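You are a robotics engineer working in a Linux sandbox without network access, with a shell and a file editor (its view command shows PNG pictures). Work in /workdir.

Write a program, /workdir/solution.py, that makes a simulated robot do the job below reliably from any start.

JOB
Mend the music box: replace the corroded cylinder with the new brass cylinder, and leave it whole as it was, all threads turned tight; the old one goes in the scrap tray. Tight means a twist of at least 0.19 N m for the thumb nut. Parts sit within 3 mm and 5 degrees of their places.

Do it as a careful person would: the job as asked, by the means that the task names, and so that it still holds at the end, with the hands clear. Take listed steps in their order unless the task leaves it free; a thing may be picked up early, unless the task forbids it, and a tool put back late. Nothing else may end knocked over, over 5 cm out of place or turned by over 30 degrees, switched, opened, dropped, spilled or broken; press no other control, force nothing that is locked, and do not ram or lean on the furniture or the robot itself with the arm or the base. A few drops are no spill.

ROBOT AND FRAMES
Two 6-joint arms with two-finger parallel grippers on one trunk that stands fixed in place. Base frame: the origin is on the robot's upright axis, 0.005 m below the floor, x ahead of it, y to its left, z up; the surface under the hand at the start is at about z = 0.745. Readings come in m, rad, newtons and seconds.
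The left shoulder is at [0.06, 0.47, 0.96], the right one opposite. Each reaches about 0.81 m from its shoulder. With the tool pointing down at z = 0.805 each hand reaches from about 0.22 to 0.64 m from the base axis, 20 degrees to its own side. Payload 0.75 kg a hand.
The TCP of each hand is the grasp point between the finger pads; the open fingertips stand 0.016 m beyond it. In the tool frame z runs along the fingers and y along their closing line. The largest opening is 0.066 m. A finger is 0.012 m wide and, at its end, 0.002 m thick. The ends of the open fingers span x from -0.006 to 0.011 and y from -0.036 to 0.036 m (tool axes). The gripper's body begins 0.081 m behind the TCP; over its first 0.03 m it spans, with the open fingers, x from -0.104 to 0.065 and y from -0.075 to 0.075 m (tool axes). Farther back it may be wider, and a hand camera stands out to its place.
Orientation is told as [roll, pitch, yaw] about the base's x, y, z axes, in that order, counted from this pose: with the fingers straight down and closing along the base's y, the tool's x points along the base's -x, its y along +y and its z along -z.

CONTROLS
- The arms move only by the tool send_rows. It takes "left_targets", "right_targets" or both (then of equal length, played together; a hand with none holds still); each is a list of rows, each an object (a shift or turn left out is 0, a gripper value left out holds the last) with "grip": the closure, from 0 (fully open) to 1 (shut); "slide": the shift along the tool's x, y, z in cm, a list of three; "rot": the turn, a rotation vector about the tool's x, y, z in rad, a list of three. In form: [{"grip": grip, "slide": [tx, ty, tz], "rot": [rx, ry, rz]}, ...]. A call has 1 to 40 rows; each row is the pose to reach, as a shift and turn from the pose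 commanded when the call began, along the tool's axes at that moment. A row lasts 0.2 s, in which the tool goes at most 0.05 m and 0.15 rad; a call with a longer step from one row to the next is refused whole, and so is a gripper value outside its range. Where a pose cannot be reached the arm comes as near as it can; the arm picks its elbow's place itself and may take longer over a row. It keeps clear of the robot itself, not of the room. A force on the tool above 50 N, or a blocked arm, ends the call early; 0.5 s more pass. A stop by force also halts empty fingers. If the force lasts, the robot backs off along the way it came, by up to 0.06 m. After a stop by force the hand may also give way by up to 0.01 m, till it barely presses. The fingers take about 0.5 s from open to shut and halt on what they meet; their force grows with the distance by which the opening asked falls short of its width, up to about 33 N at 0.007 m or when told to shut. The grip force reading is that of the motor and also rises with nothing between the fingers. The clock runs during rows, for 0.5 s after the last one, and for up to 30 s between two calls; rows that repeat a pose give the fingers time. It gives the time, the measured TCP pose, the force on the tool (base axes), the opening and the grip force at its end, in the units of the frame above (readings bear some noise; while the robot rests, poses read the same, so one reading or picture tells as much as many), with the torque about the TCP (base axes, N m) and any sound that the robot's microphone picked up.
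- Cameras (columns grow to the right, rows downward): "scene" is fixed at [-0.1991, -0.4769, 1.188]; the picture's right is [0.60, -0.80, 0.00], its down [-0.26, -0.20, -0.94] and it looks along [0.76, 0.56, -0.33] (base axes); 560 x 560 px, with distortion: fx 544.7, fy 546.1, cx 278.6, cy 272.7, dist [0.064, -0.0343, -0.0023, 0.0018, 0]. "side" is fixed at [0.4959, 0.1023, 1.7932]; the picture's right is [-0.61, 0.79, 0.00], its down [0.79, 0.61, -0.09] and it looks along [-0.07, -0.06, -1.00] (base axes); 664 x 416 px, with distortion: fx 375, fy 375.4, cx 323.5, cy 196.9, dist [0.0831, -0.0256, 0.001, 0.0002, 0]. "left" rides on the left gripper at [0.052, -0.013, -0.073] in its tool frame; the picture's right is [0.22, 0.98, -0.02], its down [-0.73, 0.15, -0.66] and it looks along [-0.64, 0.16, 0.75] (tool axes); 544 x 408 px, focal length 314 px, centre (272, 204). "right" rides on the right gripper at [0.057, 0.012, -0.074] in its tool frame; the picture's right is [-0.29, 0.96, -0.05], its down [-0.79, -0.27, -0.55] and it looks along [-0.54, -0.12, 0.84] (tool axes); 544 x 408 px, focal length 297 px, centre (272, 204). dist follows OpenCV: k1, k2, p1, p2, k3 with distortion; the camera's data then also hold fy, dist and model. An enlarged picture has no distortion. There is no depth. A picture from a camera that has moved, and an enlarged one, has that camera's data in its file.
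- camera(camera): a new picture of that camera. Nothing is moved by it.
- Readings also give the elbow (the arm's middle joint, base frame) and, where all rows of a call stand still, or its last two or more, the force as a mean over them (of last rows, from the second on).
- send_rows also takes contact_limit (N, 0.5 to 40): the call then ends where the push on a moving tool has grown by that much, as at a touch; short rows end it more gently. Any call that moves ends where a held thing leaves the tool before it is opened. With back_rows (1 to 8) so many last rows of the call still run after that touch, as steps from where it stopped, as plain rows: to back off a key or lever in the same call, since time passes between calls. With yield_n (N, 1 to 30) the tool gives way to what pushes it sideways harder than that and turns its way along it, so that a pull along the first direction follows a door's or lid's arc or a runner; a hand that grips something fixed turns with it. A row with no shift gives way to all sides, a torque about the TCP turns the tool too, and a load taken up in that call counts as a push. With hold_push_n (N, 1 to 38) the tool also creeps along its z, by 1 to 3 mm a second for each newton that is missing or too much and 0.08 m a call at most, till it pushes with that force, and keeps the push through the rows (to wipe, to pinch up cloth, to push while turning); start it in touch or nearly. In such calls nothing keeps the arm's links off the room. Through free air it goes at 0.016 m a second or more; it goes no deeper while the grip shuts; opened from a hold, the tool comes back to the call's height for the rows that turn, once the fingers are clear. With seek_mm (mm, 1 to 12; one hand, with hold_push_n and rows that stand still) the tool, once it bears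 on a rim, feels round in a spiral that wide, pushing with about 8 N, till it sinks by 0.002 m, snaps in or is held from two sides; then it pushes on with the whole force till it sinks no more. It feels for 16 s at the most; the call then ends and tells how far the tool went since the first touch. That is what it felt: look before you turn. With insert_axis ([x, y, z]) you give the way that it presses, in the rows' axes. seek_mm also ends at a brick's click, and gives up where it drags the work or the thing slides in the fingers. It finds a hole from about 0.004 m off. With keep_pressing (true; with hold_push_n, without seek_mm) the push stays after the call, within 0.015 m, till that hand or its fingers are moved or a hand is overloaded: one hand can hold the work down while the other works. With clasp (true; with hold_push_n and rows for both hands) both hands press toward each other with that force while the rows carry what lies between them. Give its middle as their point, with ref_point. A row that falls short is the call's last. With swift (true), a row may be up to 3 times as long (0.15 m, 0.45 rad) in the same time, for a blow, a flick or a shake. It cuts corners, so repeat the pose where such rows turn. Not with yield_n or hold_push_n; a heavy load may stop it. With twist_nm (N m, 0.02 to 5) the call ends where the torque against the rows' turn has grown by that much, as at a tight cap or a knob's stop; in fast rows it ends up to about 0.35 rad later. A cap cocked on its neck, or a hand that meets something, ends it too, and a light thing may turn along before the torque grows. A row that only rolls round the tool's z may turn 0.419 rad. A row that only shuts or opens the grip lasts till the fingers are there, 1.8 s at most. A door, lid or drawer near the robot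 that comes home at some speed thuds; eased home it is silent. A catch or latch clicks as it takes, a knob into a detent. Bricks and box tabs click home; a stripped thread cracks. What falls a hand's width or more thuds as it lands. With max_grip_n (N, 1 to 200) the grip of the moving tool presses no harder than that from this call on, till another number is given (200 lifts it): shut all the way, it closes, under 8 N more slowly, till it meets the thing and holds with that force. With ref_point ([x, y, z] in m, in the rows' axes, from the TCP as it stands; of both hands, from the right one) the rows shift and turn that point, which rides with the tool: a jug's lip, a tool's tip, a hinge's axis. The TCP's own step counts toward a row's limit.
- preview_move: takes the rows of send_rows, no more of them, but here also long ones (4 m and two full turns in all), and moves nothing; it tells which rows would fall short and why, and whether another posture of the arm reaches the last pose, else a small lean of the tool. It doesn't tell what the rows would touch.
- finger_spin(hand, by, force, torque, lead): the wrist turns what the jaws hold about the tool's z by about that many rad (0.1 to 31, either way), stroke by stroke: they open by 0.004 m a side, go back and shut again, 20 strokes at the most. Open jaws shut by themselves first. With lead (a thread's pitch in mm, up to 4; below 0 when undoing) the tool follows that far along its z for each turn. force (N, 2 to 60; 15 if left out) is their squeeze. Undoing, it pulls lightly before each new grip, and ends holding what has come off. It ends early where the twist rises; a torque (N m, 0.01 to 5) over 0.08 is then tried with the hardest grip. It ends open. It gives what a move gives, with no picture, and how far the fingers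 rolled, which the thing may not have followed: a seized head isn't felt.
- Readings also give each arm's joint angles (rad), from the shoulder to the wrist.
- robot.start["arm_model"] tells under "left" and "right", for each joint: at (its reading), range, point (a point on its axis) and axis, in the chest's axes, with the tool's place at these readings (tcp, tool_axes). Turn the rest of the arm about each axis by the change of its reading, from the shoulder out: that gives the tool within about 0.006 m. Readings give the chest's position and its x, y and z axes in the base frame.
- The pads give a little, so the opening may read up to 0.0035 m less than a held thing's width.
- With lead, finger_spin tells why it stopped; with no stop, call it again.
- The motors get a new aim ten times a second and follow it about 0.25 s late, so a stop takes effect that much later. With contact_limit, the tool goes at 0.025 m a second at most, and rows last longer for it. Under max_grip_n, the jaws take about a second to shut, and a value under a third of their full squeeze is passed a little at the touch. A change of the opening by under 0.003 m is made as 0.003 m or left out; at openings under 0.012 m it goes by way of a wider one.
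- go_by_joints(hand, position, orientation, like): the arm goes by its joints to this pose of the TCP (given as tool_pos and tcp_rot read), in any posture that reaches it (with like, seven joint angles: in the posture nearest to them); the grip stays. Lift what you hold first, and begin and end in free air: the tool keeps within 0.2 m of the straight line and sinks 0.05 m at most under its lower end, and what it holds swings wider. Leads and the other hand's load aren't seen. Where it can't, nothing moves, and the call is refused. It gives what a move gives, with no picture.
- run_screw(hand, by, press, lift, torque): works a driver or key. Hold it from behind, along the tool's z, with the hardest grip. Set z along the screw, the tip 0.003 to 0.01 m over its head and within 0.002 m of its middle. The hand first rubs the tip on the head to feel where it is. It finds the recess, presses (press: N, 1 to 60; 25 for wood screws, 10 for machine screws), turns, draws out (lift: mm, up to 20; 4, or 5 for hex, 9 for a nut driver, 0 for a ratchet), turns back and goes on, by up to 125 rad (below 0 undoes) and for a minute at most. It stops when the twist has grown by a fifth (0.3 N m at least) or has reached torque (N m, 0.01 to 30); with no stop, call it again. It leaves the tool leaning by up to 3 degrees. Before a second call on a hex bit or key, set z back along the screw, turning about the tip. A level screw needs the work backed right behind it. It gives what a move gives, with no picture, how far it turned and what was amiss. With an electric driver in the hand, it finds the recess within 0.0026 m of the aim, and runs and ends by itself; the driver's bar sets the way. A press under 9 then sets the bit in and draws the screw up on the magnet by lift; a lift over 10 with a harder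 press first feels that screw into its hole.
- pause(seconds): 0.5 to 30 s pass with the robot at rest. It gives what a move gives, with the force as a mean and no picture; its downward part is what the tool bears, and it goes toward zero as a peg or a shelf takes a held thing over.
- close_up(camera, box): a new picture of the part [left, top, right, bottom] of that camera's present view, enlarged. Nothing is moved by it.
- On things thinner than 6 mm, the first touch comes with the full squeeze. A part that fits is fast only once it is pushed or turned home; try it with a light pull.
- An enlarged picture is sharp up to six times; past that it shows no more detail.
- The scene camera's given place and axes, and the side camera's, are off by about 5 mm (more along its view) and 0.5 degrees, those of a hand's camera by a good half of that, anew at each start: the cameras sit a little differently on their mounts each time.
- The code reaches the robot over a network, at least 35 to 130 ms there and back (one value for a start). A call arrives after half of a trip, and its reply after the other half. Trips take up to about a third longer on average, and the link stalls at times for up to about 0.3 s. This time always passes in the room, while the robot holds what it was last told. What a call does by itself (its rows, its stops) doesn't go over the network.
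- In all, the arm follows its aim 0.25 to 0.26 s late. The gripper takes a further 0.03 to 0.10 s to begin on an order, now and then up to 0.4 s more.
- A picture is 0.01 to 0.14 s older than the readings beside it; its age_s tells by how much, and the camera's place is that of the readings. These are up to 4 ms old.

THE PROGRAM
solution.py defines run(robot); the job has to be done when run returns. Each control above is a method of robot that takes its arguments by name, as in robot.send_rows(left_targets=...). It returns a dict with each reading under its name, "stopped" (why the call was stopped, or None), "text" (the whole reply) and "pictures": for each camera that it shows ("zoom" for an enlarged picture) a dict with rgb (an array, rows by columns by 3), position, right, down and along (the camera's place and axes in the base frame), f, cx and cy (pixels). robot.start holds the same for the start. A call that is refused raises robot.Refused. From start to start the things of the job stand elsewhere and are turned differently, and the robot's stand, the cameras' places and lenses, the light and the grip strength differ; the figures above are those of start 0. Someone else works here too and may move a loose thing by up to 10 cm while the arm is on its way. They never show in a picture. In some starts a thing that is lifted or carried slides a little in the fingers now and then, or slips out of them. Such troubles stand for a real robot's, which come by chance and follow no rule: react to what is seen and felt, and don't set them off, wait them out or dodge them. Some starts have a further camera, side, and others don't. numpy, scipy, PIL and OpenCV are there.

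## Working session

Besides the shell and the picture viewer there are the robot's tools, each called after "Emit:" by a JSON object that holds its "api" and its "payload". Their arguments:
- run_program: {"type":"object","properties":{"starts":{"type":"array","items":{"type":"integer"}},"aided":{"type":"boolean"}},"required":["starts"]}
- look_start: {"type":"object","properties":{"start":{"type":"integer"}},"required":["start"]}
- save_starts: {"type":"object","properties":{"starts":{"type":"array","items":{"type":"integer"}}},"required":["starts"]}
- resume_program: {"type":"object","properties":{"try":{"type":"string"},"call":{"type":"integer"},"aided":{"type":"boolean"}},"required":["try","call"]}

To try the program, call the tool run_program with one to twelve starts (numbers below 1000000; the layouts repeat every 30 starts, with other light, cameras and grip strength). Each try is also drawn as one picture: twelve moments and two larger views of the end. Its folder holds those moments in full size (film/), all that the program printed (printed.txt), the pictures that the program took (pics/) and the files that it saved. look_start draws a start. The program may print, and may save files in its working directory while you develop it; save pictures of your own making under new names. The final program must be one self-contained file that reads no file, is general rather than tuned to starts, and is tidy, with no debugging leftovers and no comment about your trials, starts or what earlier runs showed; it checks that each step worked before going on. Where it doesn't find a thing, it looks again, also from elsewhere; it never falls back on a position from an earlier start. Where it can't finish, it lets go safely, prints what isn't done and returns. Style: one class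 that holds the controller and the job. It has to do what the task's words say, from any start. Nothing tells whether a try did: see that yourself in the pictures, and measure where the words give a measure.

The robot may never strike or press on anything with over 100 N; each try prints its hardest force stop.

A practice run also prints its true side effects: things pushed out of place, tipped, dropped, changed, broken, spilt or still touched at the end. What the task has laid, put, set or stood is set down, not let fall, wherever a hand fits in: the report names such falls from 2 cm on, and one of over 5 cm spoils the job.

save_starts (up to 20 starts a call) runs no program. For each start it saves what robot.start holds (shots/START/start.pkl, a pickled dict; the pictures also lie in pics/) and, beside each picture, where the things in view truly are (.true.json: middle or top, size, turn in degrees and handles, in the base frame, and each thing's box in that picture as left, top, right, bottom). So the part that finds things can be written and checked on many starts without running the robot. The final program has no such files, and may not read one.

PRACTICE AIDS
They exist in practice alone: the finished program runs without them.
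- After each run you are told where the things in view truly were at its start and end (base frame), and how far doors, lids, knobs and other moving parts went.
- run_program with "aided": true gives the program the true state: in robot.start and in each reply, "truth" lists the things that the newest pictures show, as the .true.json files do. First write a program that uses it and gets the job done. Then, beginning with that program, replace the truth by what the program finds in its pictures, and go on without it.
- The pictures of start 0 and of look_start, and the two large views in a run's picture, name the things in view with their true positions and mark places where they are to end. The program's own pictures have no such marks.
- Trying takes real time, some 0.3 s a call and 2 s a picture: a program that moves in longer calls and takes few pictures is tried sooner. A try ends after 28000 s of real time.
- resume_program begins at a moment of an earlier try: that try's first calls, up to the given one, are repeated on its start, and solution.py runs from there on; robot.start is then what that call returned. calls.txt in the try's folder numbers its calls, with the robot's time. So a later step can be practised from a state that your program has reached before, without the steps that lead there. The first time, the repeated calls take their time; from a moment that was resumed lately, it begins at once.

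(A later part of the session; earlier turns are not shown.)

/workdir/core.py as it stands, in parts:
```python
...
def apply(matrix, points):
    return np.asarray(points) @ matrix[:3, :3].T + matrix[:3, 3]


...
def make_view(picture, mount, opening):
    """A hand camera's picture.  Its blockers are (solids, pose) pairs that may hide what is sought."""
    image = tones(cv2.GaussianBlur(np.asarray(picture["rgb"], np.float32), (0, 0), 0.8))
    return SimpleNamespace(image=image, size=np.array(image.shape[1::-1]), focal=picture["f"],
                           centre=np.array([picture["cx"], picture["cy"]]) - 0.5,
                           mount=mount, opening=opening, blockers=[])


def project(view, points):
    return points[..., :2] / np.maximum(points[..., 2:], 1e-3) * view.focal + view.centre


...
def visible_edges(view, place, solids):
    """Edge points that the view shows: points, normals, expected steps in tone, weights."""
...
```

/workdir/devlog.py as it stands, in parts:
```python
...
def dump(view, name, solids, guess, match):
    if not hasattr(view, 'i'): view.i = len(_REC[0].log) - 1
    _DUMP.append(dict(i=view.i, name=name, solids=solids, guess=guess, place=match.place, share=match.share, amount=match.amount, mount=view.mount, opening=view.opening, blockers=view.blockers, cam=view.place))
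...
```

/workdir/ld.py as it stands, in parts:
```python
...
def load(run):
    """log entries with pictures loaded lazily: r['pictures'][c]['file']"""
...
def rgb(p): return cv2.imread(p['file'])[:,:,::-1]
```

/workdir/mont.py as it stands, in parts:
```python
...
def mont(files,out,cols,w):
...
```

```bash
cd /workdir && sed -n 400,800p src/c_ctrl.py
```

```text
    # ------------------------------------------------------------ planning

    def room(self, points, without=None):
        """How far each point is from the things on the table."""
        nearest = np.inf
        for solids, place in self.surroundings(without):
            offsets = apply(inv(place), points)[:, None] - solids[:, :3]
            offsets[..., :2] = abs(offsets[..., :2])
            nearest = np.minimum(nearest, norm(np.maximum(offsets - solids[:, 3:6], 0), axis=2).min(1))
        return nearest

    def strain(self, arm, goal, part):
        """How awkward a pose of the tool is: infinite if it is out of reach or in the way of things."""
        length = stretch(arm, goal)
        if not 0.22 < length < FULL_STRETCH - 0.01:
            return np.inf
        angles, room = inverse(arm, goal), self.room(apply(goal, HAND), part).min()
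        margin = min((angles - arm.limits[:, 0]).min(), (arm.limits[:, 1] - angles).min(), angles[4])
        if margin < 0.2 or room < 4 * MM:
            return np.inf
        return ((max(0, length - 0.52) / 0.03) ** 2 + (norm(goal[:2, 2]) / 0.3) ** 2
                + max(0, 0.7 - margin) + max(0, 0.02 - room) / 0.01)

    def grasps(self, part):
        """The ways to hold a part: the tool's pose in its axes, the width, the offset along it."""
        leans = np.arange(0.2, 0.71, 0.1) if part in self.nuts else np.arange(-0.3, 0.61, 0.1)
        return [SimpleNamespace(tool=pinch(np.array(place) * self.scale * MM, spin, lean),
                                width=width * self.scale * MM, along=place[0])
                for place, spin, width in part.holds for lean in leans]

    def turnings(self, arm, part, place):
        """The poses in which a part may as well be at a place, given that it is round."""
        if part is self.bridge:
            return [place]
        if part in self.nuts:
            return [pose(turn(Z * (heading(place[:3, 3] - arm.shoulder) + spin)), place[:3, 3])
                    for spin in NUT_SPINS]
        across = np.cross(Z, place[:3, 0]) / norm(place[:2, 0])
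        place = pose(np.c_[place[:3, 0], across, np.cross(place[:3, 0], across)], place[:3, 3])
        return [place @ pose(turn(X * roll)) for roll in (0, -0.12, 0.12)]

    def easiest(self, arm, part, tool, places):
        """Of these poses of a part, the one that strains least with the tool so in its axes."""
        return min(((self.strain(arm, place @ tool, part) + 0.01 * rank, place)
                    for rank, place in enumerate(places)), key=lambda each: each[0])

    def in_tray(self):
        return [self.tray.pose @ pose(turn(Z * spin), Z * (4 + 15 * self.scale) * MM) for spin in (0, np.pi)]

    def meeting(self, arm, spin):
        """The cylinder's pose where it changes hands, rolled towards this arm."""
        roll = -arm.side * np.sign(np.cos(spin))
        return pose(turn(Z * spin) @ turn(X * roll), [0.33, 0, self.table + 0.2])

    def choose_grasp(self, arm, part, *stops, along=None):
        """The grasp that serves best at all stops, each a list of poses that would do: strain, grasp."""
        return min(((sum(self.easiest(arm, part, grasp.tool, places)[0] for places in stops)
                     + abs(grasp.along) / 20 + grasp.width / 0.03, grasp)
                    for grasp in self.grasps(part) if along in (None, grasp.along)), key=lambda each: each[0])

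    def plan(self, part, targets):
        """How to get a part to one of the targets: a list of (arm, grasp), and where the hands meet."""
        def there(arm, places):
            return [each for place in places for each in self.turnings(arm, part, place)]

        plans = []
        for arm in self.arms:
            strain, grasp = self.choose_grasp(arm, part, there(arm, [self.where(part)]), there(arm, targets))
            plans.append((strain, [(arm, grasp)], None))
        if part.holds is CYLINDER_HOLDS and min(plan[0] for plan in plans) > 12:
            for giver, taker in (self.arms, self.arms[::-1]):
                for spin, along in lattice([0, np.pi], [-19, 19]):
                    give = self.choose_grasp(giver, part, there(giver, [self.where(part)]),
                                             [self.meeting(giver, spin)], along=along)
                    take = self.choose_grasp(taker, part, there(taker, targets),
                                             [self.meeting(taker, spin)], along=-along)
                    plans.append((give[0] + take[0] - 8, [(giver, give[1]), (taker, take[1])], spin))
        strain, hands, spin = min(plans, key=lambda plan: plan[0])
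        print('plan', part.name, '%.1f' % strain, [(a.name, g.along, round(g.width * 1e3), F(gap(pose(POINTING_DOWN), g.tool))) for a, g in hands], spin)  # DBG
        if strain == np.inf:
            raise Trouble(f"the {part.name} is out of reach")
        return hands, spin

    def resting_place(self, arm, part, tool):
        """A pose on bare table, clear of everything, in which the arm can lay a part down."""
        low, high = bounds(self.solids(part))
        outline = lattice(*(np.linspace(a, b, int((b - a) / 0.02) + 2) for a, b in zip(low[:2], high[:2])), [0])
        clear, far = (distance_transform_edt(np.pad(cells.reshape(GRID_SHAPE), 1), GRID_STEP)[1:-1, 1:-1]
                      for cells in (self.bare, ~self.pale))

        def at(field, points):
            return map_coordinates(field, np.moveaxis(points[..., :2] - TABLE_GRID[0], -1, 0) / GRID_STEP, order=1)

        spots = np.c_[TABLE_GRID, np.full(len(TABLE_GRID), self.table)][clear.ravel() > 0.03]
        spins = NUT_SPINS if part in self.nuts else np.arange(0, 6.2, np.pi / 8)
        places = np.array([pose(turn(Z * (heading(spot - arm.shoulder) + spin)), spot)
                           for spot in spots for spin in spins]).reshape(-1, 4, 4)
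        places = places[[0.3 < stretch(arm, place @ tool) < EASY_STRETCH for place in places]]
        feet = outline @ places[:, :3, :3].transpose(0, 2, 1) + places[:, None, :3, 3]
        edge = np.minimum(at(clear, feet).min(1), at(far, (places @ tool)[:, :3, 3]) - 0.08)
        merit = np.minimum(edge, 0.05) - 0.08 * norm(places[:, :3, 3] - self.box_pose()[:3, 3], axis=1)
        for index in np.argsort(-merit):
            goal = places[index] @ tool
            if (edge[index] > 0.015 and self.room(feet[index], part).min() > min(edge[index], 0.045) - 0.005
                    and self.room(apply(goal, HAND), part).min() > 0.015 and self.strain(arm, goal, part) < np.inf):
                print('rest', part.name, places[index][:3, 3], 'edge %.3f' % edge[index])  # DBG
                return places[index]
        raise Trouble(f"there is no room to lay the {part.name} down")

    # ------------------------------------------------------------ handling

    def close_on(self, arm, part, width):
        self.grip(arm, 0)
        print('   grip %.1f of %.1f' % (self.opening(arm) / MM, width / MM))  # DBG
        if not -4 * MM < self.opening(arm) - width < 2.5 * MM:
            raise Trouble(f"the fingers missed the {part.name}")
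        arm.held_width = self.opening(arm)

    def let_go(self, arm):
        self.relax(arm)
        self.grip(arm, arm.held_width + 0.016)

    def check_load(self, arm, view):
        if abs(self.opening(arm) - arm.held_width) > 3 * MM:
            raise Trouble(f"the {arm.load.name} has slipped")
        if not self.see(view, arm.load, [2 * MM] * 3 + [0.04] * 3):
            raise Trouble(f"the {arm.load.name} isn't seen in the hand")

    def pick(self, arm, part, grasp):
        def goal():
            return self.easiest(arm, part, grasp.tool, self.turnings(arm, part, self.where(part)))[1] @ grasp.tool

        print('pick', part.name)  # DBG
        self.fly(arm, shift(0.035 * Z) @ goal(), grasp.width + 0.018)
        for height in (0.004, 0):
            view = self.look(arm)
            if part.seated:
                self.see_box(view)
            if not self.see(view, part, [(0.7 if part.seated else 2) * MM] * 3 + [0.01] * 3):
                raise Trouble(f"the {part.name} isn't where it was")
            if height:
                self.travel(arm, shift(height * Z) @ goal(), 0.006)
        self.settle(arm, goal())
        self.close_on(arm, part, grasp.width)
        self.reassign(part, arm)
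        part.pose[1, 3] = inv(grasp.tool)[1, 3]
        self.travel(arm, shift(0.03 * Z) @ self.tool_pose(arm), 0.003)
        self.check_load(arm, self.look(arm))

    def hand_over(self, giver, taker, grasp, spin):
        def goal():
            place, wanted = self.where(part), self.meeting(taker, spin)
            return place @ pose(turn(X * gap(np.eye(4), inv(place) @ wanted)[3])) @ grasp.tool

        part = giver.load
        print('hand over', part.name)  # DBG
        self.fly(giver, self.meeting(giver, spin) @ inv(part.pose))
        self.relax(giver)
        self.check_load(giver, self.look(giver))
        self.fly(taker, goal() @ shift([0.04, 0, -0.1]), FULL_OPENING, alone=False)
        for doubt, back in ((0.012, 0.04), (0.004, 0.004), (0.002, 0)):
            if not self.see(self.look(taker), part, [doubt] * 3 + [0.001, 4 * doubt, 4 * doubt], wide=doubt > 0.01):
                raise Trouble(f"the {taker.name} hand doesn't see the {part.name}")
            if back:
                self.travel(taker, goal() @ shift(-back * Z), 0.008, grasp.width + 0.02)
        self.settle(taker, goal())
        rolled = goal() @ inv(grasp.tool)
        self.close_on(taker, part, grasp.width)
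        self.reassign(part, taker)
        part.pose = inv(self.tool_pose(taker)) @ rolled
        part.pose[1, 3] = 0
        self.let_go(giver)
        self.travel(giver, self.tool_pose(giver) @ shift(-0.09 * Z), 0.01)
        self.park(giver)
        self.check_load(taker, self.look(taker))

    def set_down(self, arm, place):
        """Lay the load on the table or in the tray."""
        part = arm.load
        print('set down', part.name)  # DBG
        self.fly(arm, shift(0.04 * Z) @ place @ inv(part.pose))
        self.check_load(arm, self.look(arm))
        goal = place @ inv(part.pose)
        self.travel(arm, shift(0.014 * Z) @ goal, 0.006)
        if not self.lower(arm, shift(-0.012 * Z) @ goal) or self.height(arm) > goal[2, 3] + 0.009:
            raise Trouble(f"the {part.name} doesn't come to rest where it should")
        print('   rests', F(gap(place, self.where(part))))  # DBG
        self.reassign(part)
        part.pose = levelled(part.pose)
        self.let_go(arm)
        self.travel(arm, shift(0.035 * Z) @ self.tool_pose(arm), 0.006)

    def fit(self, arm):
        """Put the load in its seat, feeling round for it if it lands on the rim."""
        part = arm.load
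        print('fit', part.name)  # DBG
        clear, home, slack = np.multiply((19, 5, 3.5) if part in self.nuts else (24, 0, 2.5) if part is self.bridge
                                         else (14, 0, 2.5), self.scale * MM)
        turning = inv(self.seat_pose(part)) @ self.easiest(
            arm, part, inv(part.pose), self.turnings(arm, part, self.seat_pose(part)))[1]

        def goal(height, aside=(0, 0)):
            return self.seat_pose(part) @ shift([*aside, height]) @ turning @ inv(part.pose)

        def watch():
            view = self.look(arm)
            self.box_was_touched()
            self.see_box(view)
            self.check_load(arm, view)

        self.fly(arm, goal(clear + 0.02))
        watch()
        for peck in range(14):
            aside = 0.8 * MM * np.sqrt(max(0, peck - 1)) * np.array([np.cos(2.4 * peck), np.sin(2.4 * peck)])
            self.travel(arm, goal(clear, aside), 0.004)
            watch()
            self.settle(arm, goal(clear, aside), 0.5 * MM)
            self.lower(arm, goal(home - 2 * MM, aside))
            self.relax(arm)
            watch()
            error = gap(np.eye(4), inv(self.seat_pose(part)) @ self.where(part) @ inv(turning))
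            print('!  peck' if peck else '   peck', part.name, peck, F(error))  # DBG
            if error[2] < home + slack and norm(error[:2]) < 3 * MM:
                break
        else:
            raise Trouble(f"the {part.name} doesn't go into its seat")
        self.reassign(part, seated=True)
        part.pose = shift(Z * home)
        self.let_go(arm)
        self.travel(arm, shift(0.03 * Z) @ self.tool_pose(arm), 0.006)

    def fetch(self, part, targets):
        """Get a part into a hand that reaches one of the targets, and tell which."""
        arm = self.bearer(part)
        if not arm:
            self.locate(min(self.arms, key=lambda arm: norm(self.where(part)[:3, 3] - arm.shoulder)), part)
            hands, spin = self.plan(part, targets)
            self.pick(hands[0][0], part, hands[0][1])
            arm, grasp = hands[-1]
            if len(hands) > 1:
                self.hand_over(hands[0][0], arm, grasp, spin)
        return arm

    # ------------------------------------------------------------ turning the nuts

    def plan_strokes(self, nut):
        """Which arm turns a nut, at what lean, and how far its hand can swing to either side."""
        arm = min(self.arms, key=lambda arm: norm(self.seat_pose(nut)[:3, 3] - arm.shoulder))
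        plans = [SimpleNamespace(arm=arm, nut=nut, lean=lean) for lean in np.arange(0.2, 0.71, 0.05)]
        for plan in plans:
            plan.swing = max([0] + [spin for spin in np.arange(0.1, 2.0, 0.05)
                                    if stretch(arm, self.on_nut(plan, spin)) < LONG_STRETCH])
        plan = max(plans, key=lambda plan: plan.swing - 0.6 * plan.lean)
        print('strokes', nut.name, arm.name, 'lean %.2f swing %.2f' % (plan.lean, plan.swing))  # DBG
        if plan.swing < 0.3:
            raise Trouble(f"the {nut.name} is out of reach")
        return plan

    def on_nut(self, plan, spin, height=0.0):
        place = apply(self.seat_pose(plan.nut), Z * (plan.nut.pose[2, 3] + 12 * self.scale * MM + height))
        return pinch(place, heading(place - plan.arm.shoulder) + spin, plan.lean)

    def swing_to(self, plan, spin, height, pace=0.08):
        """Swing the leaning hand round the nut's axis."""
        spins = np.linspace(plan.spin, spin, max(2, int(np.ceil(abs(spin - plan.spin) / pace))) + 1)
        self.follow(plan.arm, [self.on_nut(plan, each, height) for each in spins[1:]])
        plan.spin = spin

    def see_nut(self, plan):
        """Measure how high the nut stands on its stud."""
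        view = self.look(plan.arm)
        self.box_was_touched()
        self.see_box(view)
        if not self.see(view, plan.nut, [0.3 * MM, 0.3 * MM, 4 * MM] + [0.001] * 3):
            raise Trouble(f"the {plan.nut.name} isn't on its stud")
        plan.nut.pose = shift(Z * plan.nut.pose[2, 3])
        return plan.nut.pose[2, 3]

    def reach_round(self, plan, spin):
        self.fly(plan.arm, self.on_nut(plan, spin, 0.035), 0.044)
        self.see_nut(plan)
        self.travel(plan.arm, self.on_nut(plan, spin, 3 * MM), 0.006)
        plan.spin = spin

    def regrip(self, plan, spin):
        """Swing the open hand back and take the nut anew.  Tells how high it stands."""
        self.swing_to(plan, spin, 2 * MM, pace=0.12)
        height = self.see_nut(plan)
        self.settle(plan.arm, self.on_nut(plan, spin), 0.9 * MM)
        self.close_on(plan.arm, plan.nut, NUT_HOLDS[0][2] * self.scale * MM)
        plan.level = self.height(plan.arm) - self.on_nut(plan, spin)[2, 3]
        return height

    def twist(self, plan, by, press):
        """Turn the held nut a little, bearing down on it.  Tells the torque against that."""
        self.swing_to(plan, plan.spin + by, plan.level - press)
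        torque = -np.sign(by) * self.reading(plan.arm, "wrist_torque")[2]
        print('      twist %.2f %.2f' % (plan.spin, torque), 'fz %.0f w %.1f' % (self.reading(plan.arm, 'contact_force')[2], self.opening(plan.arm) / MM), F(gap(self.tool_pose(plan.arm), self.on_nut(plan, plan.spin))))  # DBG
        return torque

    def unscrew(self, nut):
        """Turn a nut anticlockwise until it climbs no more."""
        plan, heights = self.plan_strokes(nut), []
        self.reach_round(plan, -plan.swing)
        idle = int(np.ceil(1.3 * np.pi / plan.swing))
        while len(heights) <= idle or heights[-1] - heights[-1 - idle] > 0.5 * MM or heights[-1] < 2.5 * MM:
            if len(heights) * plan.swing > 12 * np.pi:
                raise Trouble(f"the {nut.name} doesn't come off")
            heights.append(self.regrip(plan, -plan.swing))
            if len(heights) == 1:
                while plan.spin < plan.swing - 0.1 and (self.twist(plan, 0.08, 6 * MM) > 0.12
                                                        or plan.spin < 0.2 - plan.swing):
                    pass
            self.twist(plan, plan.swing - plan.spin, MM)
            self.let_go(plan.arm)
        print('   heights', (np.array(heights) / MM).round(1))  # DBG

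    def screw_down(self, nut):
        """Run a nut down its stud until it bears, then turn it tight by the torque."""
        plan, torques = self.plan_strokes(nut), [0]
        self.reach_round(plan, plan.swing)
        for _ in range(int(10 * np.pi / plan.swing)):
            self.regrip(plan, plan.swing)
            while plan.spin > 0.1 - plan.swing and torques[-1] < np.median(torques) + SNUG:
                torques.append(self.twist(plan, -min(0.2, plan.spin + plan.swing), 1.5 * MM))
            self.let_go(plan.arm)
            if torques[-1] >= np.median(torques) + SNUG:
                break
        drag = max(0, np.median(torques))
        height = self.regrip(plan, 0.3)
        torques = [0, 0]
        while plan.spin > -0.3 and min(torques[-2:]) < drag + TIGHT:
            torques.append(self.twist(plan, -0.025, 6 * MM))
        self.let_go(plan.arm)
        reached = np.minimum(torques[1:], torques[:-1]).max() - drag
        print('!  tight', nut.name, 'drag %.2f reached %.2f height %.1f' % (drag, reached, height / MM), len(torques))  # DBG
        if reached < ENOUGH or height > 2.5 * MM:
            raise Trouble(f"the {nut.name} isn't tight")

    # ------------------------------------------------------------ the job

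    def lay_aside(self, part):
        arm = self.fetch(part, [self.where(part)])
        self.set_down(arm, self.resting_place(arm, part, inv(part.pose)))

    def scrap(self, part):
        arm = self.fetch(part, self.in_tray())
        self.locate(arm, self.tray)
        self.tray.pose = levelled(self.tray.pose)
        places = [each for place in self.in_tray() for each in self.turnings(arm, part, place)]
        self.set_down(arm, self.easiest(arm, part, inv(part.pose), places)[1])

    def put_in(self, part):
        self.fit(self.fetch(part, [self.seat_pose(part)]))

    def recover(self):
        """After trouble: get both hands clear, with their aims known again."""
        for arm in sorted(self.arms, key=lambda arm: arm.load is not None):
            if arm.parked:
                continue
            if arm.load and self.opening(arm) < arm.held_width - 4 * MM:
                self.reassign(arm.load)
                relocate(self)  # DBG
            if not arm.load:
                self.grip(arm, self.opening(arm) + 0.016)
            self.send(arm, [reachable(arm, shift(0.06 * Z) @ arm.command, FULL_STRETCH - 0.01)], rows_each=10)
            self.park(arm)

    def attempt(self, step, *things):
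        for tries_left in (3, 2, 1, 0):
            try:
                return step(*things)
            except Trouble as trouble:
                print('Trouble', step.__name__, trouble, '@', len(self.robot.log))  # DBG
                self.recover()
                if not tries_left:
                    raise

    def repair(self):
        for nut in self.nuts:
            self.attempt(self.unscrew, nut)
            self.attempt(self.lay_aside, nut)
        self.attempt(self.lay_aside, self.bridge)
        self.attempt(self.scrap, self.old)
        self.attempt(self.put_in, self.new)
        self.attempt(self.put_in, self.bridge)
        for nut in self.nuts:
            self.attempt(self.put_in, nut)
            self.attempt(self.screw_down, nut)
        for arm in self.arms:
            self.park(arm)
```

```bash
cd /workdir && ls runs/ && ls runs/011_start0 | head -20 && cat ld.py mont.py && grep -n -v "^      \|^   T \|learn\|settle" runs/011_start0/out.txt | tail -60
```

```text
002_start0
003_start0
004_start0
004_start3
004_start8
005_start1
005_start3
005_start9
006_start1
006_start3
006_start5
007_start1
007_start3
007_start5
008_start1
008_start3
008_start5
009_start1
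009_start13
009_start17
009_start3
009_start9
010_start13
011_start0
011_start1
011_start12
011_start4
calls.txt
dump.pkl
film
film.png
log.pkl
out.txt
pics
printed.txt
solution.py
import pickle,glob,cv2,numpy as np,json
def load(run):
    """log entries with pictures loaded lazily: r['pictures'][c]['file']"""
    L=pickle.load(open(f'runs/{run}/log.pkl','rb'))
    fs=sorted(glob.glob(f'runs/{run}/pics/*.png'),key=lambda f:int(f.split('/')[-1].split('_')[0]))
    js={}
    for f in fs:
        j=json.load(open(f[:-4]+'.json')); js.setdefault((tuple(j['position']),j['f'],j['cx'],j['age_s']),[]).append(f)
    for n,kw,r,t in L:
        for c,p in r['pictures'].items():
            l=js.get((tuple(p['position']),p['f'],p['cx'],p['age_s']))
            p['file']=l.pop(0) if l else None
    return L
def views(run):
    L=load(run);out=[];last=None
    for i,(n,kw,r,t) in enumerate(L):
        if 'left_tool_pos' in r:last=r
        if n in('close_up','camera') and r['pictures']:
            p=list(r['pictures'].values())[0]
            out.append(dict(i=i,cam=kw['camera'],pic=p,read=last,kind=n,truth=r.get('truth'),box=kw.get('box')))
    return L,out
def rgb(p): return cv2.imread(p['file'])[:,:,::-1]
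import sys,cv2,numpy as np
def mont(files,out,cols,w):
    ims=[]
    for f in files:
        im=cv2.imread(f) if isinstance(f,str) else f
        if im is None: continue
        s=w/im.shape[1]
        im=cv2.resize(im,None,fx=s,fy=s,interpolation=cv2.INTER_AREA if s<1 else cv2.INTER_CUBIC)
        if isinstance(f,str): cv2.putText(im,f[-32:],(3,12),0,0.4,(0,255,255),1)
        ims.append(im)
    h=max(i.shape[0] for i in ims)
    rows=(len(ims)+cols-1)//cols
    M=np.zeros((rows*h,cols*w,3),np.uint8)
    for i,im in enumerate(ims):
        M[i//cols*h:i//cols*h+im.shape[0],i%cols*w:i%cols*w+min(w,im.shape[1])]=im[:,:w]
    cv2.imwrite(out,M)
if __name__=='__main__':
    mont(sys.argv[4:],sys.argv[1],int(sys.argv[2]),int(sys.argv[3]))
353:   rests [0.8 -0.3 1.5|-0.0 -0.4 -0.0]
355:   see brass cylinder q 0.47 n 76 [1.2 7.6 -1.3|0.8 -0.0 0.3]
356:plan brass cylinder 3.7 [('right', 0, 29, '[6.6 0.0 11.1|0.0 11.5 0.0]')] None
357:pick brass cylinder
359:   see brass cylinder q 0.64 n 93 [-1.1 -0.3 -0.4|0.0 -0.3 0.1]
361:   see brass cylinder q 0.66 n 80 [0.0 0.4 -0.7|-0.0 -0.1 0.0]
363:   grip 28.1 of 29.1
365:   see brass cylinder q 0.68 n 73 [-0.2 -0.3 0.4|-0.0 0.0 -0.1]
366:fit brass cylinder
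369:   see brass cylinder q 0.41 n 45 [0.8 -0.2 -0.6|-0.0 -0.0 0.0]
372:   see brass cylinder q 0.35 n 38 [0.6 -0.2 -0.5|-0.0 -0.1 0.1]
381:   see brass cylinder q 0.29 n 32 [0.5 -0.0 -0.2|0.0 -0.3 0.2]
382:Trouble put_in the brass cylinder isn't seen in the hand @ 590
383:fit brass cylinder
386:   see brass cylinder q 0.35 n 40 [-0.8 0.4 -2.9|0.0 0.8 -0.6]
389:   see brass cylinder q 0.31 n 35 [0.3 -0.2 -0.5|-0.0 -0.2 0.1]
400:   see brass cylinder q 0.29 n 31 [-0.1 0.1 -0.3|-0.0 0.1 0.6]
401:Trouble put_in the brass cylinder isn't seen in the hand @ 616
402:fit brass cylinder
405:   see brass cylinder q 0.36 n 41 [-0.9 0.2 -2.0|0.0 -0.7 0.0]
408:   see brass cylinder q 0.32 n 36 [-0.2 -0.2 -0.6|-0.0 -0.8 0.4]
418:   see brass cylinder q 0.26 n 27 [-0.6 0.5 0.1|0.0 -0.6 1.7]
419:Trouble put_in the brass cylinder isn't seen in the hand @ 643
420:   TEXT 643 ['stopped in row 6 (right hand): the held thing left the tool; the commanded pose is now the measured one']
424:Traceback (most recent call last):
425:  File "solution.py", line 1261, in attempt
426:    return step(*things)
427:  File "solution.py", line 1243, in put_in
428:    self.fit(self.fetch(part, [self.seat_pose(part)]))
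429:    ~~~~~~~~^^^^^^^^^^^^^^^^^^^^^^^^^^^^^^^^^^^^^^^^^^
430:  File "solution.py", line 1109, in fit
431:    watch()
432:    ~~~~~^^
433:  File "solution.py", line 1098, in watch
434:    self.check_load(arm, view)
435:    ~~~~~~~~~~~~~~~^^^^^^^^^^^
436:  File "solution.py", line 1016, in check_load
437:    raise Trouble(f"the {arm.load.name} isn't seen in the hand")
438:<run_path>.Trouble: the brass cylinder isn't seen in the hand
439:
440:During handling of the above exception, another exception occurred:
441:
442:Traceback (most recent call last):
443:  File "solution.py", line 1345, in run
444:    _run(rec)
445:    ~~~~^^^^^
446:  File "solution.py", line 1299, in run
447:    try: j.repair()
449:  File "solution.py", line 1274, in repair
450:    self.attempt(self.put_in, self.new)
451:    ~~~~~~~~~~~~^^^^^^^^^^^^^^^^^^^^^^^
452:  File "solution.py", line 1264, in attempt
453:    self.recover()
454:    ~~~~~~~~~~~~^^
455:  File "solution.py", line 1255, in recover
456:    self.send(arm, [reachable(arm, shift(0.06 * Z) @ arm.command, FULL_STRETCH - 0.01)], rows_each=10)
457:    ~~~~~~~~~^^^^^^^^^^^^^^^^^^^^^^^^^^^^^^^^^^^^^^^^^^^^^^^^^^^^^^^^^^^^^^^^^^^^^^^^^^^^^^^^^^^^^^^^^
458:  File "solution.py", line 648, in send
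459:    raise Trouble(self.readings["stopped"] or f"the {arm.name} arm can't reach")
460:<run_path>.Trouble: stopped in row 6 (right hand): the held thing left the tool; the commanded pose is now the measured one
```

```bash
cd /workdir && cat > ov.py <<'E'
"""ov.py run out cols w idx...   overlay of dumped alignments (idx = call numbers); 'list' lists them"""
import sys,pickle
from core import *
from ld import *
from mont import mont
def dview(L,d):
    n,kw,r,t=L[d['i']];p=list(r['pictures'].values())[0]
    im=rgb(p);v=make_view({**p,'rgb':im},d['mount'],d['opening']);v.blockers=d['blockers'];v.place=d['cam'];v.rgb=im;v.truth=r.get('truth')
    return v
def draw(im,v,solids,place,col,s):
    pts=visible_edges(v,place,solids)[0]
    for x,y in project(v,apply(place,pts)): cv2.circle(im,(int((x+.5)*s*4),int((y+.5)*s*4)),4,col,-1,cv2.LINE_AA,2)
def over(L,D,i,s=2,guess=True):
    im=None;txt=str(i)
    for d in D:
        if d['i']!=i: continue
        v=dview(L,d)
        if im is None: im=cv2.resize(v.rgb[:,:,::-1],None,fx=s,fy=s,interpolation=cv2.INTER_CUBIC)
        if guess: draw(im,v,d['solids'],d['guess'],(0,0,255),s)
        draw(im,v,d['solids'],d['place'],(0,255,0) if d['name']=='box' else (255,255,0),s)
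        txt+=' %s %.2f/%d'%(d['name'][:6],d['share'],d['amount'])
    if im is None:
        im=cv2.resize(rgb(list(L[i][2]['pictures'].values())[0])[:,:,::-1],None,fx=s,fy=s)
    cv2.putText(im,txt,(5,25),0,0.8,(0,255,255),2)
    return im
if __name__=='__main__':
    run=sys.argv[1];L=load(run);D=pickle.load(open(f'runs/{run}/dump.pkl','rb'))
    if sys.argv[2]=='list':
        print(' '.join('%d:%s%.2f'%(d['i'],d['name'][:3],d['share']) for d in D if d['i']>=0 and d['name']!='box'))
    else: mont([over(L,D,int(i),guess=False) for i in sys.argv[5:]],sys.argv[2],int(sys.argv[3]),int(sys.argv[4]))
E
export OMP_NUM_THREADS=1 OPENBLAS_NUM_THREADS=1; for r in 0 1 4 12; do python3 ov.py 011_start$r list; done
```

```text
71:lef0.54 74:lef0.52 85:lef0.50 94:lef0.50 104:lef0.49 113:lef0.50 122:lef0.51 131:lef0.51 140:lef0.52 148:lef0.55 157:lef0.51 167:lef0.52 180:lef0.53 190:lef0.53 198:lef0.53 212:lef0.59 215:lef0.57 217:lef0.56 224:lef0.63 228:lef0.62 246:rig0.56 249:rig0.60 262:rig0.64 272:rig0.63 283:rig0.61 292:rig0.62 301:rig0.64 311:rig0.60 324:rig0.60 337:rig0.62 351:rig0.59 361:rig0.64 371:rig0.61 382:rig0.60 391:rig0.57 401:rig0.59 410:rig0.59 419:rig0.60 431:rig0.62 444:rig0.61 455:rig0.54 458:rig0.56 460:rig0.58 467:rig0.59 472:rig0.65 488:bri0.64 493:bri0.64 495:bri0.58 499:bri0.60 505:bri0.45 523:cor0.73 529:cor0.75 531:cor0.76 538:cor0.74 543:scr0.50 547:cor0.69 562:bra0.47 567:bra0.64 569:bra0.66 573:bra0.68 577:bra0.41 579:bra0.35 589:bra0.29 596:bra0.35 598:bra0.31 615:bra0.29 622:bra0.36 624:bra0.32 642:bra0.26
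70:lef0.52 73:lef0.51 90:lef0.51 99:lef0.51 110:lef0.50 125:lef0.49 134:lef0.52 143:lef0.51 153:lef0.52 162:lef0.51 171:lef0.51 181:lef0.55 194:lef0.54 203:lef0.51 214:lef0.50 217:lef0.54 219:lef0.60 225:lef0.54 230:lef0.60 248:rig0.53 251:rig0.53 267:rig0.55 277:rig0.55 286:rig0.58 295:rig0.58 304:rig0.56 313:rig0.60 326:rig0.59 335:rig0.59 346:rig0.55 355:rig0.61 364:rig0.62 373:rig0.61 384:rig0.53 387:rig0.52 389:rig0.52 394:rig0.53 399:rig0.59 410:rig0.59 422:rig0.60 436:bri0.69 440:bri0.65 442:bri0.65 451:bri0.67 455:bri0.64 476:cor0.75 480:cor0.73 482:cor0.73 495:cor0.70 501:cor0.72 505:cor0.73 507:cor0.73 509:cor0.70 517:cor0.72 520:scr0.61 525:cor0.66 536:scr0.55 541:cor0.65 553:scr0.52 558:cor0.65 569:scr0.51 574:cor0.65
72:lef0.56 75:lef0.42 86:lef0.41 94:lef0.45 104:lef0.45 114:lef0.44 125:lef0.44 136:lef0.42 147:lef0.43 155:lef0.45 168:lef0.45 174:lef0.44 180:lef0.42 191:lef0.44 200:lef0.42 210:lef0.44 218:lef0.42 227:lef0.41 239:lef0.43 253:lef0.37 263:lef0.42 275:lef0.44 282:lef0.42 294:lef0.42 306:lef0.41 312:lef0.41 324:lef0.41 336:lef0.43 344:lef0.31 355:lef0.33 364:lef0.34 374:lef0.57 377:lef0.60 379:lef0.57 389:lef0.53 394:lef0.52 408:rig0.45 411:rig0.53 423:rig0.56 432:rig0.54 442:rig0.55 456:rig0.57 466:rig0.55 480:rig0.56 489:rig0.52 501:rig0.58 511:rig0.57 524:rig0.53 542:rig0.57 557:rig0.47 560:rig0.49 562:rig0.52 566:rig0.52 570:rig0.58 586:bri0.67 590:bri0.67 592:bri0.66 598:bri0.69 604:bri0.67 619:cor0.76 623:cor0.75 625:cor0.76 631:cor0.76 637:cor0.75 641:cor0.69 643:cor0.66 645:cor0.65 657:cor0.77 660:scr0.54 665:cor0.70 682:bra0.49 687:bra0.55 689:bra0.60 693:bra0.63 697:bra0.33 699:bra0.31 712:bra0.25 719:bra0.33 721:bra0.32 738:bra0.28 745:bra0.35 747:bra0.30 766:bra0.21 773:bra0.33 775:bra0.33 790:bra0.25
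72:lef0.41 75:lef0.54 89:lef0.53 98:lef0.55 109:lef0.54 119:lef0.52 129:lef0.55 138:lef0.54 148:lef0.56 158:lef0.54 172:lef0.53 182:lef0.52 194:lef0.56 207:lef0.58 210:lef0.58 212:lef0.63 217:lef0.45 221:lef0.48 236:rig0.47 239:rig0.54 252:rig0.55 260:rig0.57 272:rig0.59 285:rig0.58 294:rig0.58 304:rig0.58 312:rig0.56 321:rig0.64 330:rig0.56 340:rig0.67 348:rig0.59 357:rig0.58 365:rig0.58 375:rig0.59 386:rig0.65 399:rig0.65 407:rig0.64 417:rig0.55 420:rig0.65 422:rig0.71 426:rig0.59 430:rig0.59 446:bri0.70 450:bri0.70 452:bri0.69 461:bri0.68 466:bri0.67 482:cor0.78 487:cor0.77 489:cor0.75 496:cor0.77 502:scr0.51 506:cor0.72 522:bra0.63 527:bra0.70 529:bra0.69 535:bra0.73 541:bra0.63 545:bra0.71 547:bra0.67 549:bra0.64 557:bra0.72 560:bra0.44 562:bra0.35 572:bra0.34 579:bri0.63 584:bri0.68 586:bri0.68 593:bri0.69 598:bri0.70 600:bri0.67 617:bri0.69 624:lef0.64 628:lef0.65 630:lef0.65 636:lef0.61 640:lef0.51 642:lef0.51 652:lef0.54 659:lef0.59 662:lef0.67 690:lef0.64 719:lef0.64 747:lef0.63 776:lef0.59 807:lef0.60 834:lef0.59 863:lef0.58 890:lef0.44 913:rig0.63 917:rig0.66 919:rig0.67 928:rig0.60 932:rig0.59 934:rig0.60 953:rig0.65 960:rig0.55 963:rig0.60 984:rig0.61 1005:rig0.59 1024:rig0.58 1043:rig0.53 1063:rig0.57 1082:rig0.55 1101:rig0.54 1120:rig0.51 1140:rig0.52 1161:rig0.51 1180:rig0.51 1199:rig0.54 1210:rig0.63
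```

```bash
cd /workdir && export OMP_NUM_THREADS=1 OPENBLAS_NUM_THREADS=1; python3 ov.py 011_start0 v/a.png 2 900 562 573 579 589; grep -n -A40 "^pick corroded" runs/011_start1/out.txt | cut -c1-260 | head -80
```

```text
309:pick corroded cylinder
310-   T music(385,-134,777 y-106 t0) brass(330,-380,766 y-94 t0) beari(496,-384,741 y-122 t0) thumb(258,-87,741 y77 t0) thumb(236,-162,741 y-125 t0) corro(386,-134,800 y-106 t0)
311-   learn right q 0.68 n 446 [0.6 0.7 -0.8|0.1 -0.1 0.1] chi 1.5 [ 0.3891 -0.1283  0.7297 -1.841   1.0443]
312-   see corroded cylinder q 0.73 n 111 [0.1 0.3 -0.1|0.0 0.1 -0.1]
313-   T music(385,-134,777 y-106 t0) brass(330,-380,766 y-94 t0) beari(496,-384,741 y-122 t0) thumb(258,-87,741 y77 t0) thumb(236,-162,741 y-125 t0) corro(386,-134,800 y-106 t0)
314-   learn right q 0.68 n 398 [0.6 0.4 -1.5|-0.2 -0.1 -0.1] chi 2.6 [ 0.3893 -0.1287  0.7294 -1.8412  1.045 ]
315-   see corroded cylinder q 0.73 n 114 [0.0 -0.1 -0.1|-0.0 0.1 -0.1]
316-   settle 10 [1.2 0.9 -14.0|0.7 -0.4 -0.2] -> [-0.5 0.5 -0.7|-0.2 0.8 0.1]
317-   grip 30.2 of 31.3
318-   T music(385,-134,777 y-106 t0) brass(330,-380,766 y-94 t0) beari(496,-384,741 y-122 t0) thumb(258,-87,741 y77 t0) thumb(236,-162,741 y-125 t0) corro(383,-135,838 y-106 t0)
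319-   see corroded cylinder q 0.70 n 98 [-0.2 -0.1 0.4|0.0 0.0 0.1]
320-hand over corroded cylinder
321-   T music(385,-134,777 y-106 t0) brass(330,-380,766 y-94 t0) beari(496,-384,741 y-122 t0) thumb(258,-87,741 y77 t0) thumb(236,-162,741 y-125 t0) corro(323,-9,932 y179 t55)
322-   see corroded cylinder q 0.72 n 102 [0.1 0.2 -0.3|0.0 -0.3 -0.1]
323-   T music(385,-134,777 y-106 t0) brass(330,-380,766 y-94 t0) beari(496,-384,741 y-122 t0) thumb(258,-87,741 y77 t0) thumb(236,-162,741 y-125 t0) corro(323,-9,932 y179 t55)
324-   see corroded cylinder q 0.73 n 99 [1.7 2.8 -3.8|-0.0 -0.4 0.4]
325-   T music(385,-134,777 y-106 t0) brass(330,-380,766 y-94 t0) beari(496,-384,741 y-122 t0) thumb(258,-87,741 y77 t0) thumb(236,-162,741 y-125 t0) corro(323,-9,932 y179 t55)
326-   see corroded cylinder q 0.73 n 74 [-0.8 -0.6 0.9|-0.0 0.0 -0.0]
327-   T music(385,-134,777 y-106 t0) brass(330,-380,766 y-94 t0) beari(496,-384,741 y-122 t0) thumb(258,-87,741 y77 t0) thumb(236,-162,741 y-125 t0) corro(323,-9,932 y179 t55)
328-   see corroded cylinder q 0.70 n 68 [-0.0 -0.4 0.3|-0.0 0.1 -0.0]
329-   settle 2 [-0.2 -3.9 -1.8|0.3 -0.5 -0.4] -> [-0.1 0.5 -1.1|0.4 -0.3 -0.4]
330-   grip 30.2 of 31.3
331-   T music(385,-134,777 y-106 t0) brass(330,-380,766 y-94 t0) beari(496,-384,741 y-122 t0) thumb(258,-87,741 y77 t0) thumb(236,-162,741 y-125 t0) corro(323,-10,933 y178 t55)
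332-   see corroded cylinder q 0.72 n 63 [-0.2 -0.5 -0.0|-0.0 -0.8 -0.7]
333-   T music(385,-134,777 y-106 t0) brass(330,-380,766 y-94 t0) beari(496,-384,741 y-122 t0) thumb(258,-87,741 y77 t0) thumb(236,-162,741 y-125 t0) corro(352,145,872 y161 t114)
334-   see scrap tray q 0.61 n 171 [1.2 -3.3 -10.0|0.1 0.1 0.5]
335-set down corroded cylinder
336-   T music(385,-134,777 y-106 t0) brass(330,-380,766 y-94 t0) beari(496,-384,741 y-122 t0) thumb(258,-87,741 y77 t0) thumb(236,-162,741 y-125 t0) corro(399,121,775 y-107 t113)
337-   see corroded cylinder q 0.66 n 58 [0.4 0.1 0.4|0.0 -0.1 0.1]
338-      lower [-0.7 -0.1 -26.7|0.1 0.2 0.2] held -1.4 [-2.8  2.9 12.4]
339-      lower [-1.2 0.2 -26.7|0.1 0.3 0.1] held 1.1 [-3.2  3.8 12.2]
340-      lower [-2.0 0.9 -26.7|0.3 0.4 0.2] held 3.6 [-0.8  2.  16. ]
341-Trouble scrap the corroded cylinder doesn't come to rest where it should @ 530
342-   T music(385,-134,777 y-106 t0) brass(330,-380,766 y-94 t0) beari(496,-384,741 y-122 t0) thumb(258,-87,741 y77 t0) thumb(236,-162,741 y-125 t0) corro(346,144,863 y163 t114)
343-   see scrap tray q 0.55 n 154 [0.6 1.1 0.9|0.4 1.0 0.2]
344-set down corroded cylinder
345-   T music(385,-134,777 y-106 t0) brass(330,-380,766 y-94 t0) beari(496,-384,741 y-122 t0) thumb(258,-87,741 y77 t0) thumb(236,-162,741 y-125 t0) corro(400,121,775 y-106 t113)
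346-   see corroded cylinder q 0.65 n 58 [0.1 0.1 0.3|0.0 -0.5 0.3]
347-      lower [-0.8 0.6 -26.0|-0.1 0.3 0.1] held -2.2 [-6.5  6.1  7.9]
348-      lower [-1.3 1.0 -26.0|0.2 0.5 0.1] held 0.3 [ 2.6 -3.8 13. ]
349-      lower [-1.3 1.1 -26.0|0.2 0.5 0.1] held 2.8 [-4.1  4.6 12.5]
```

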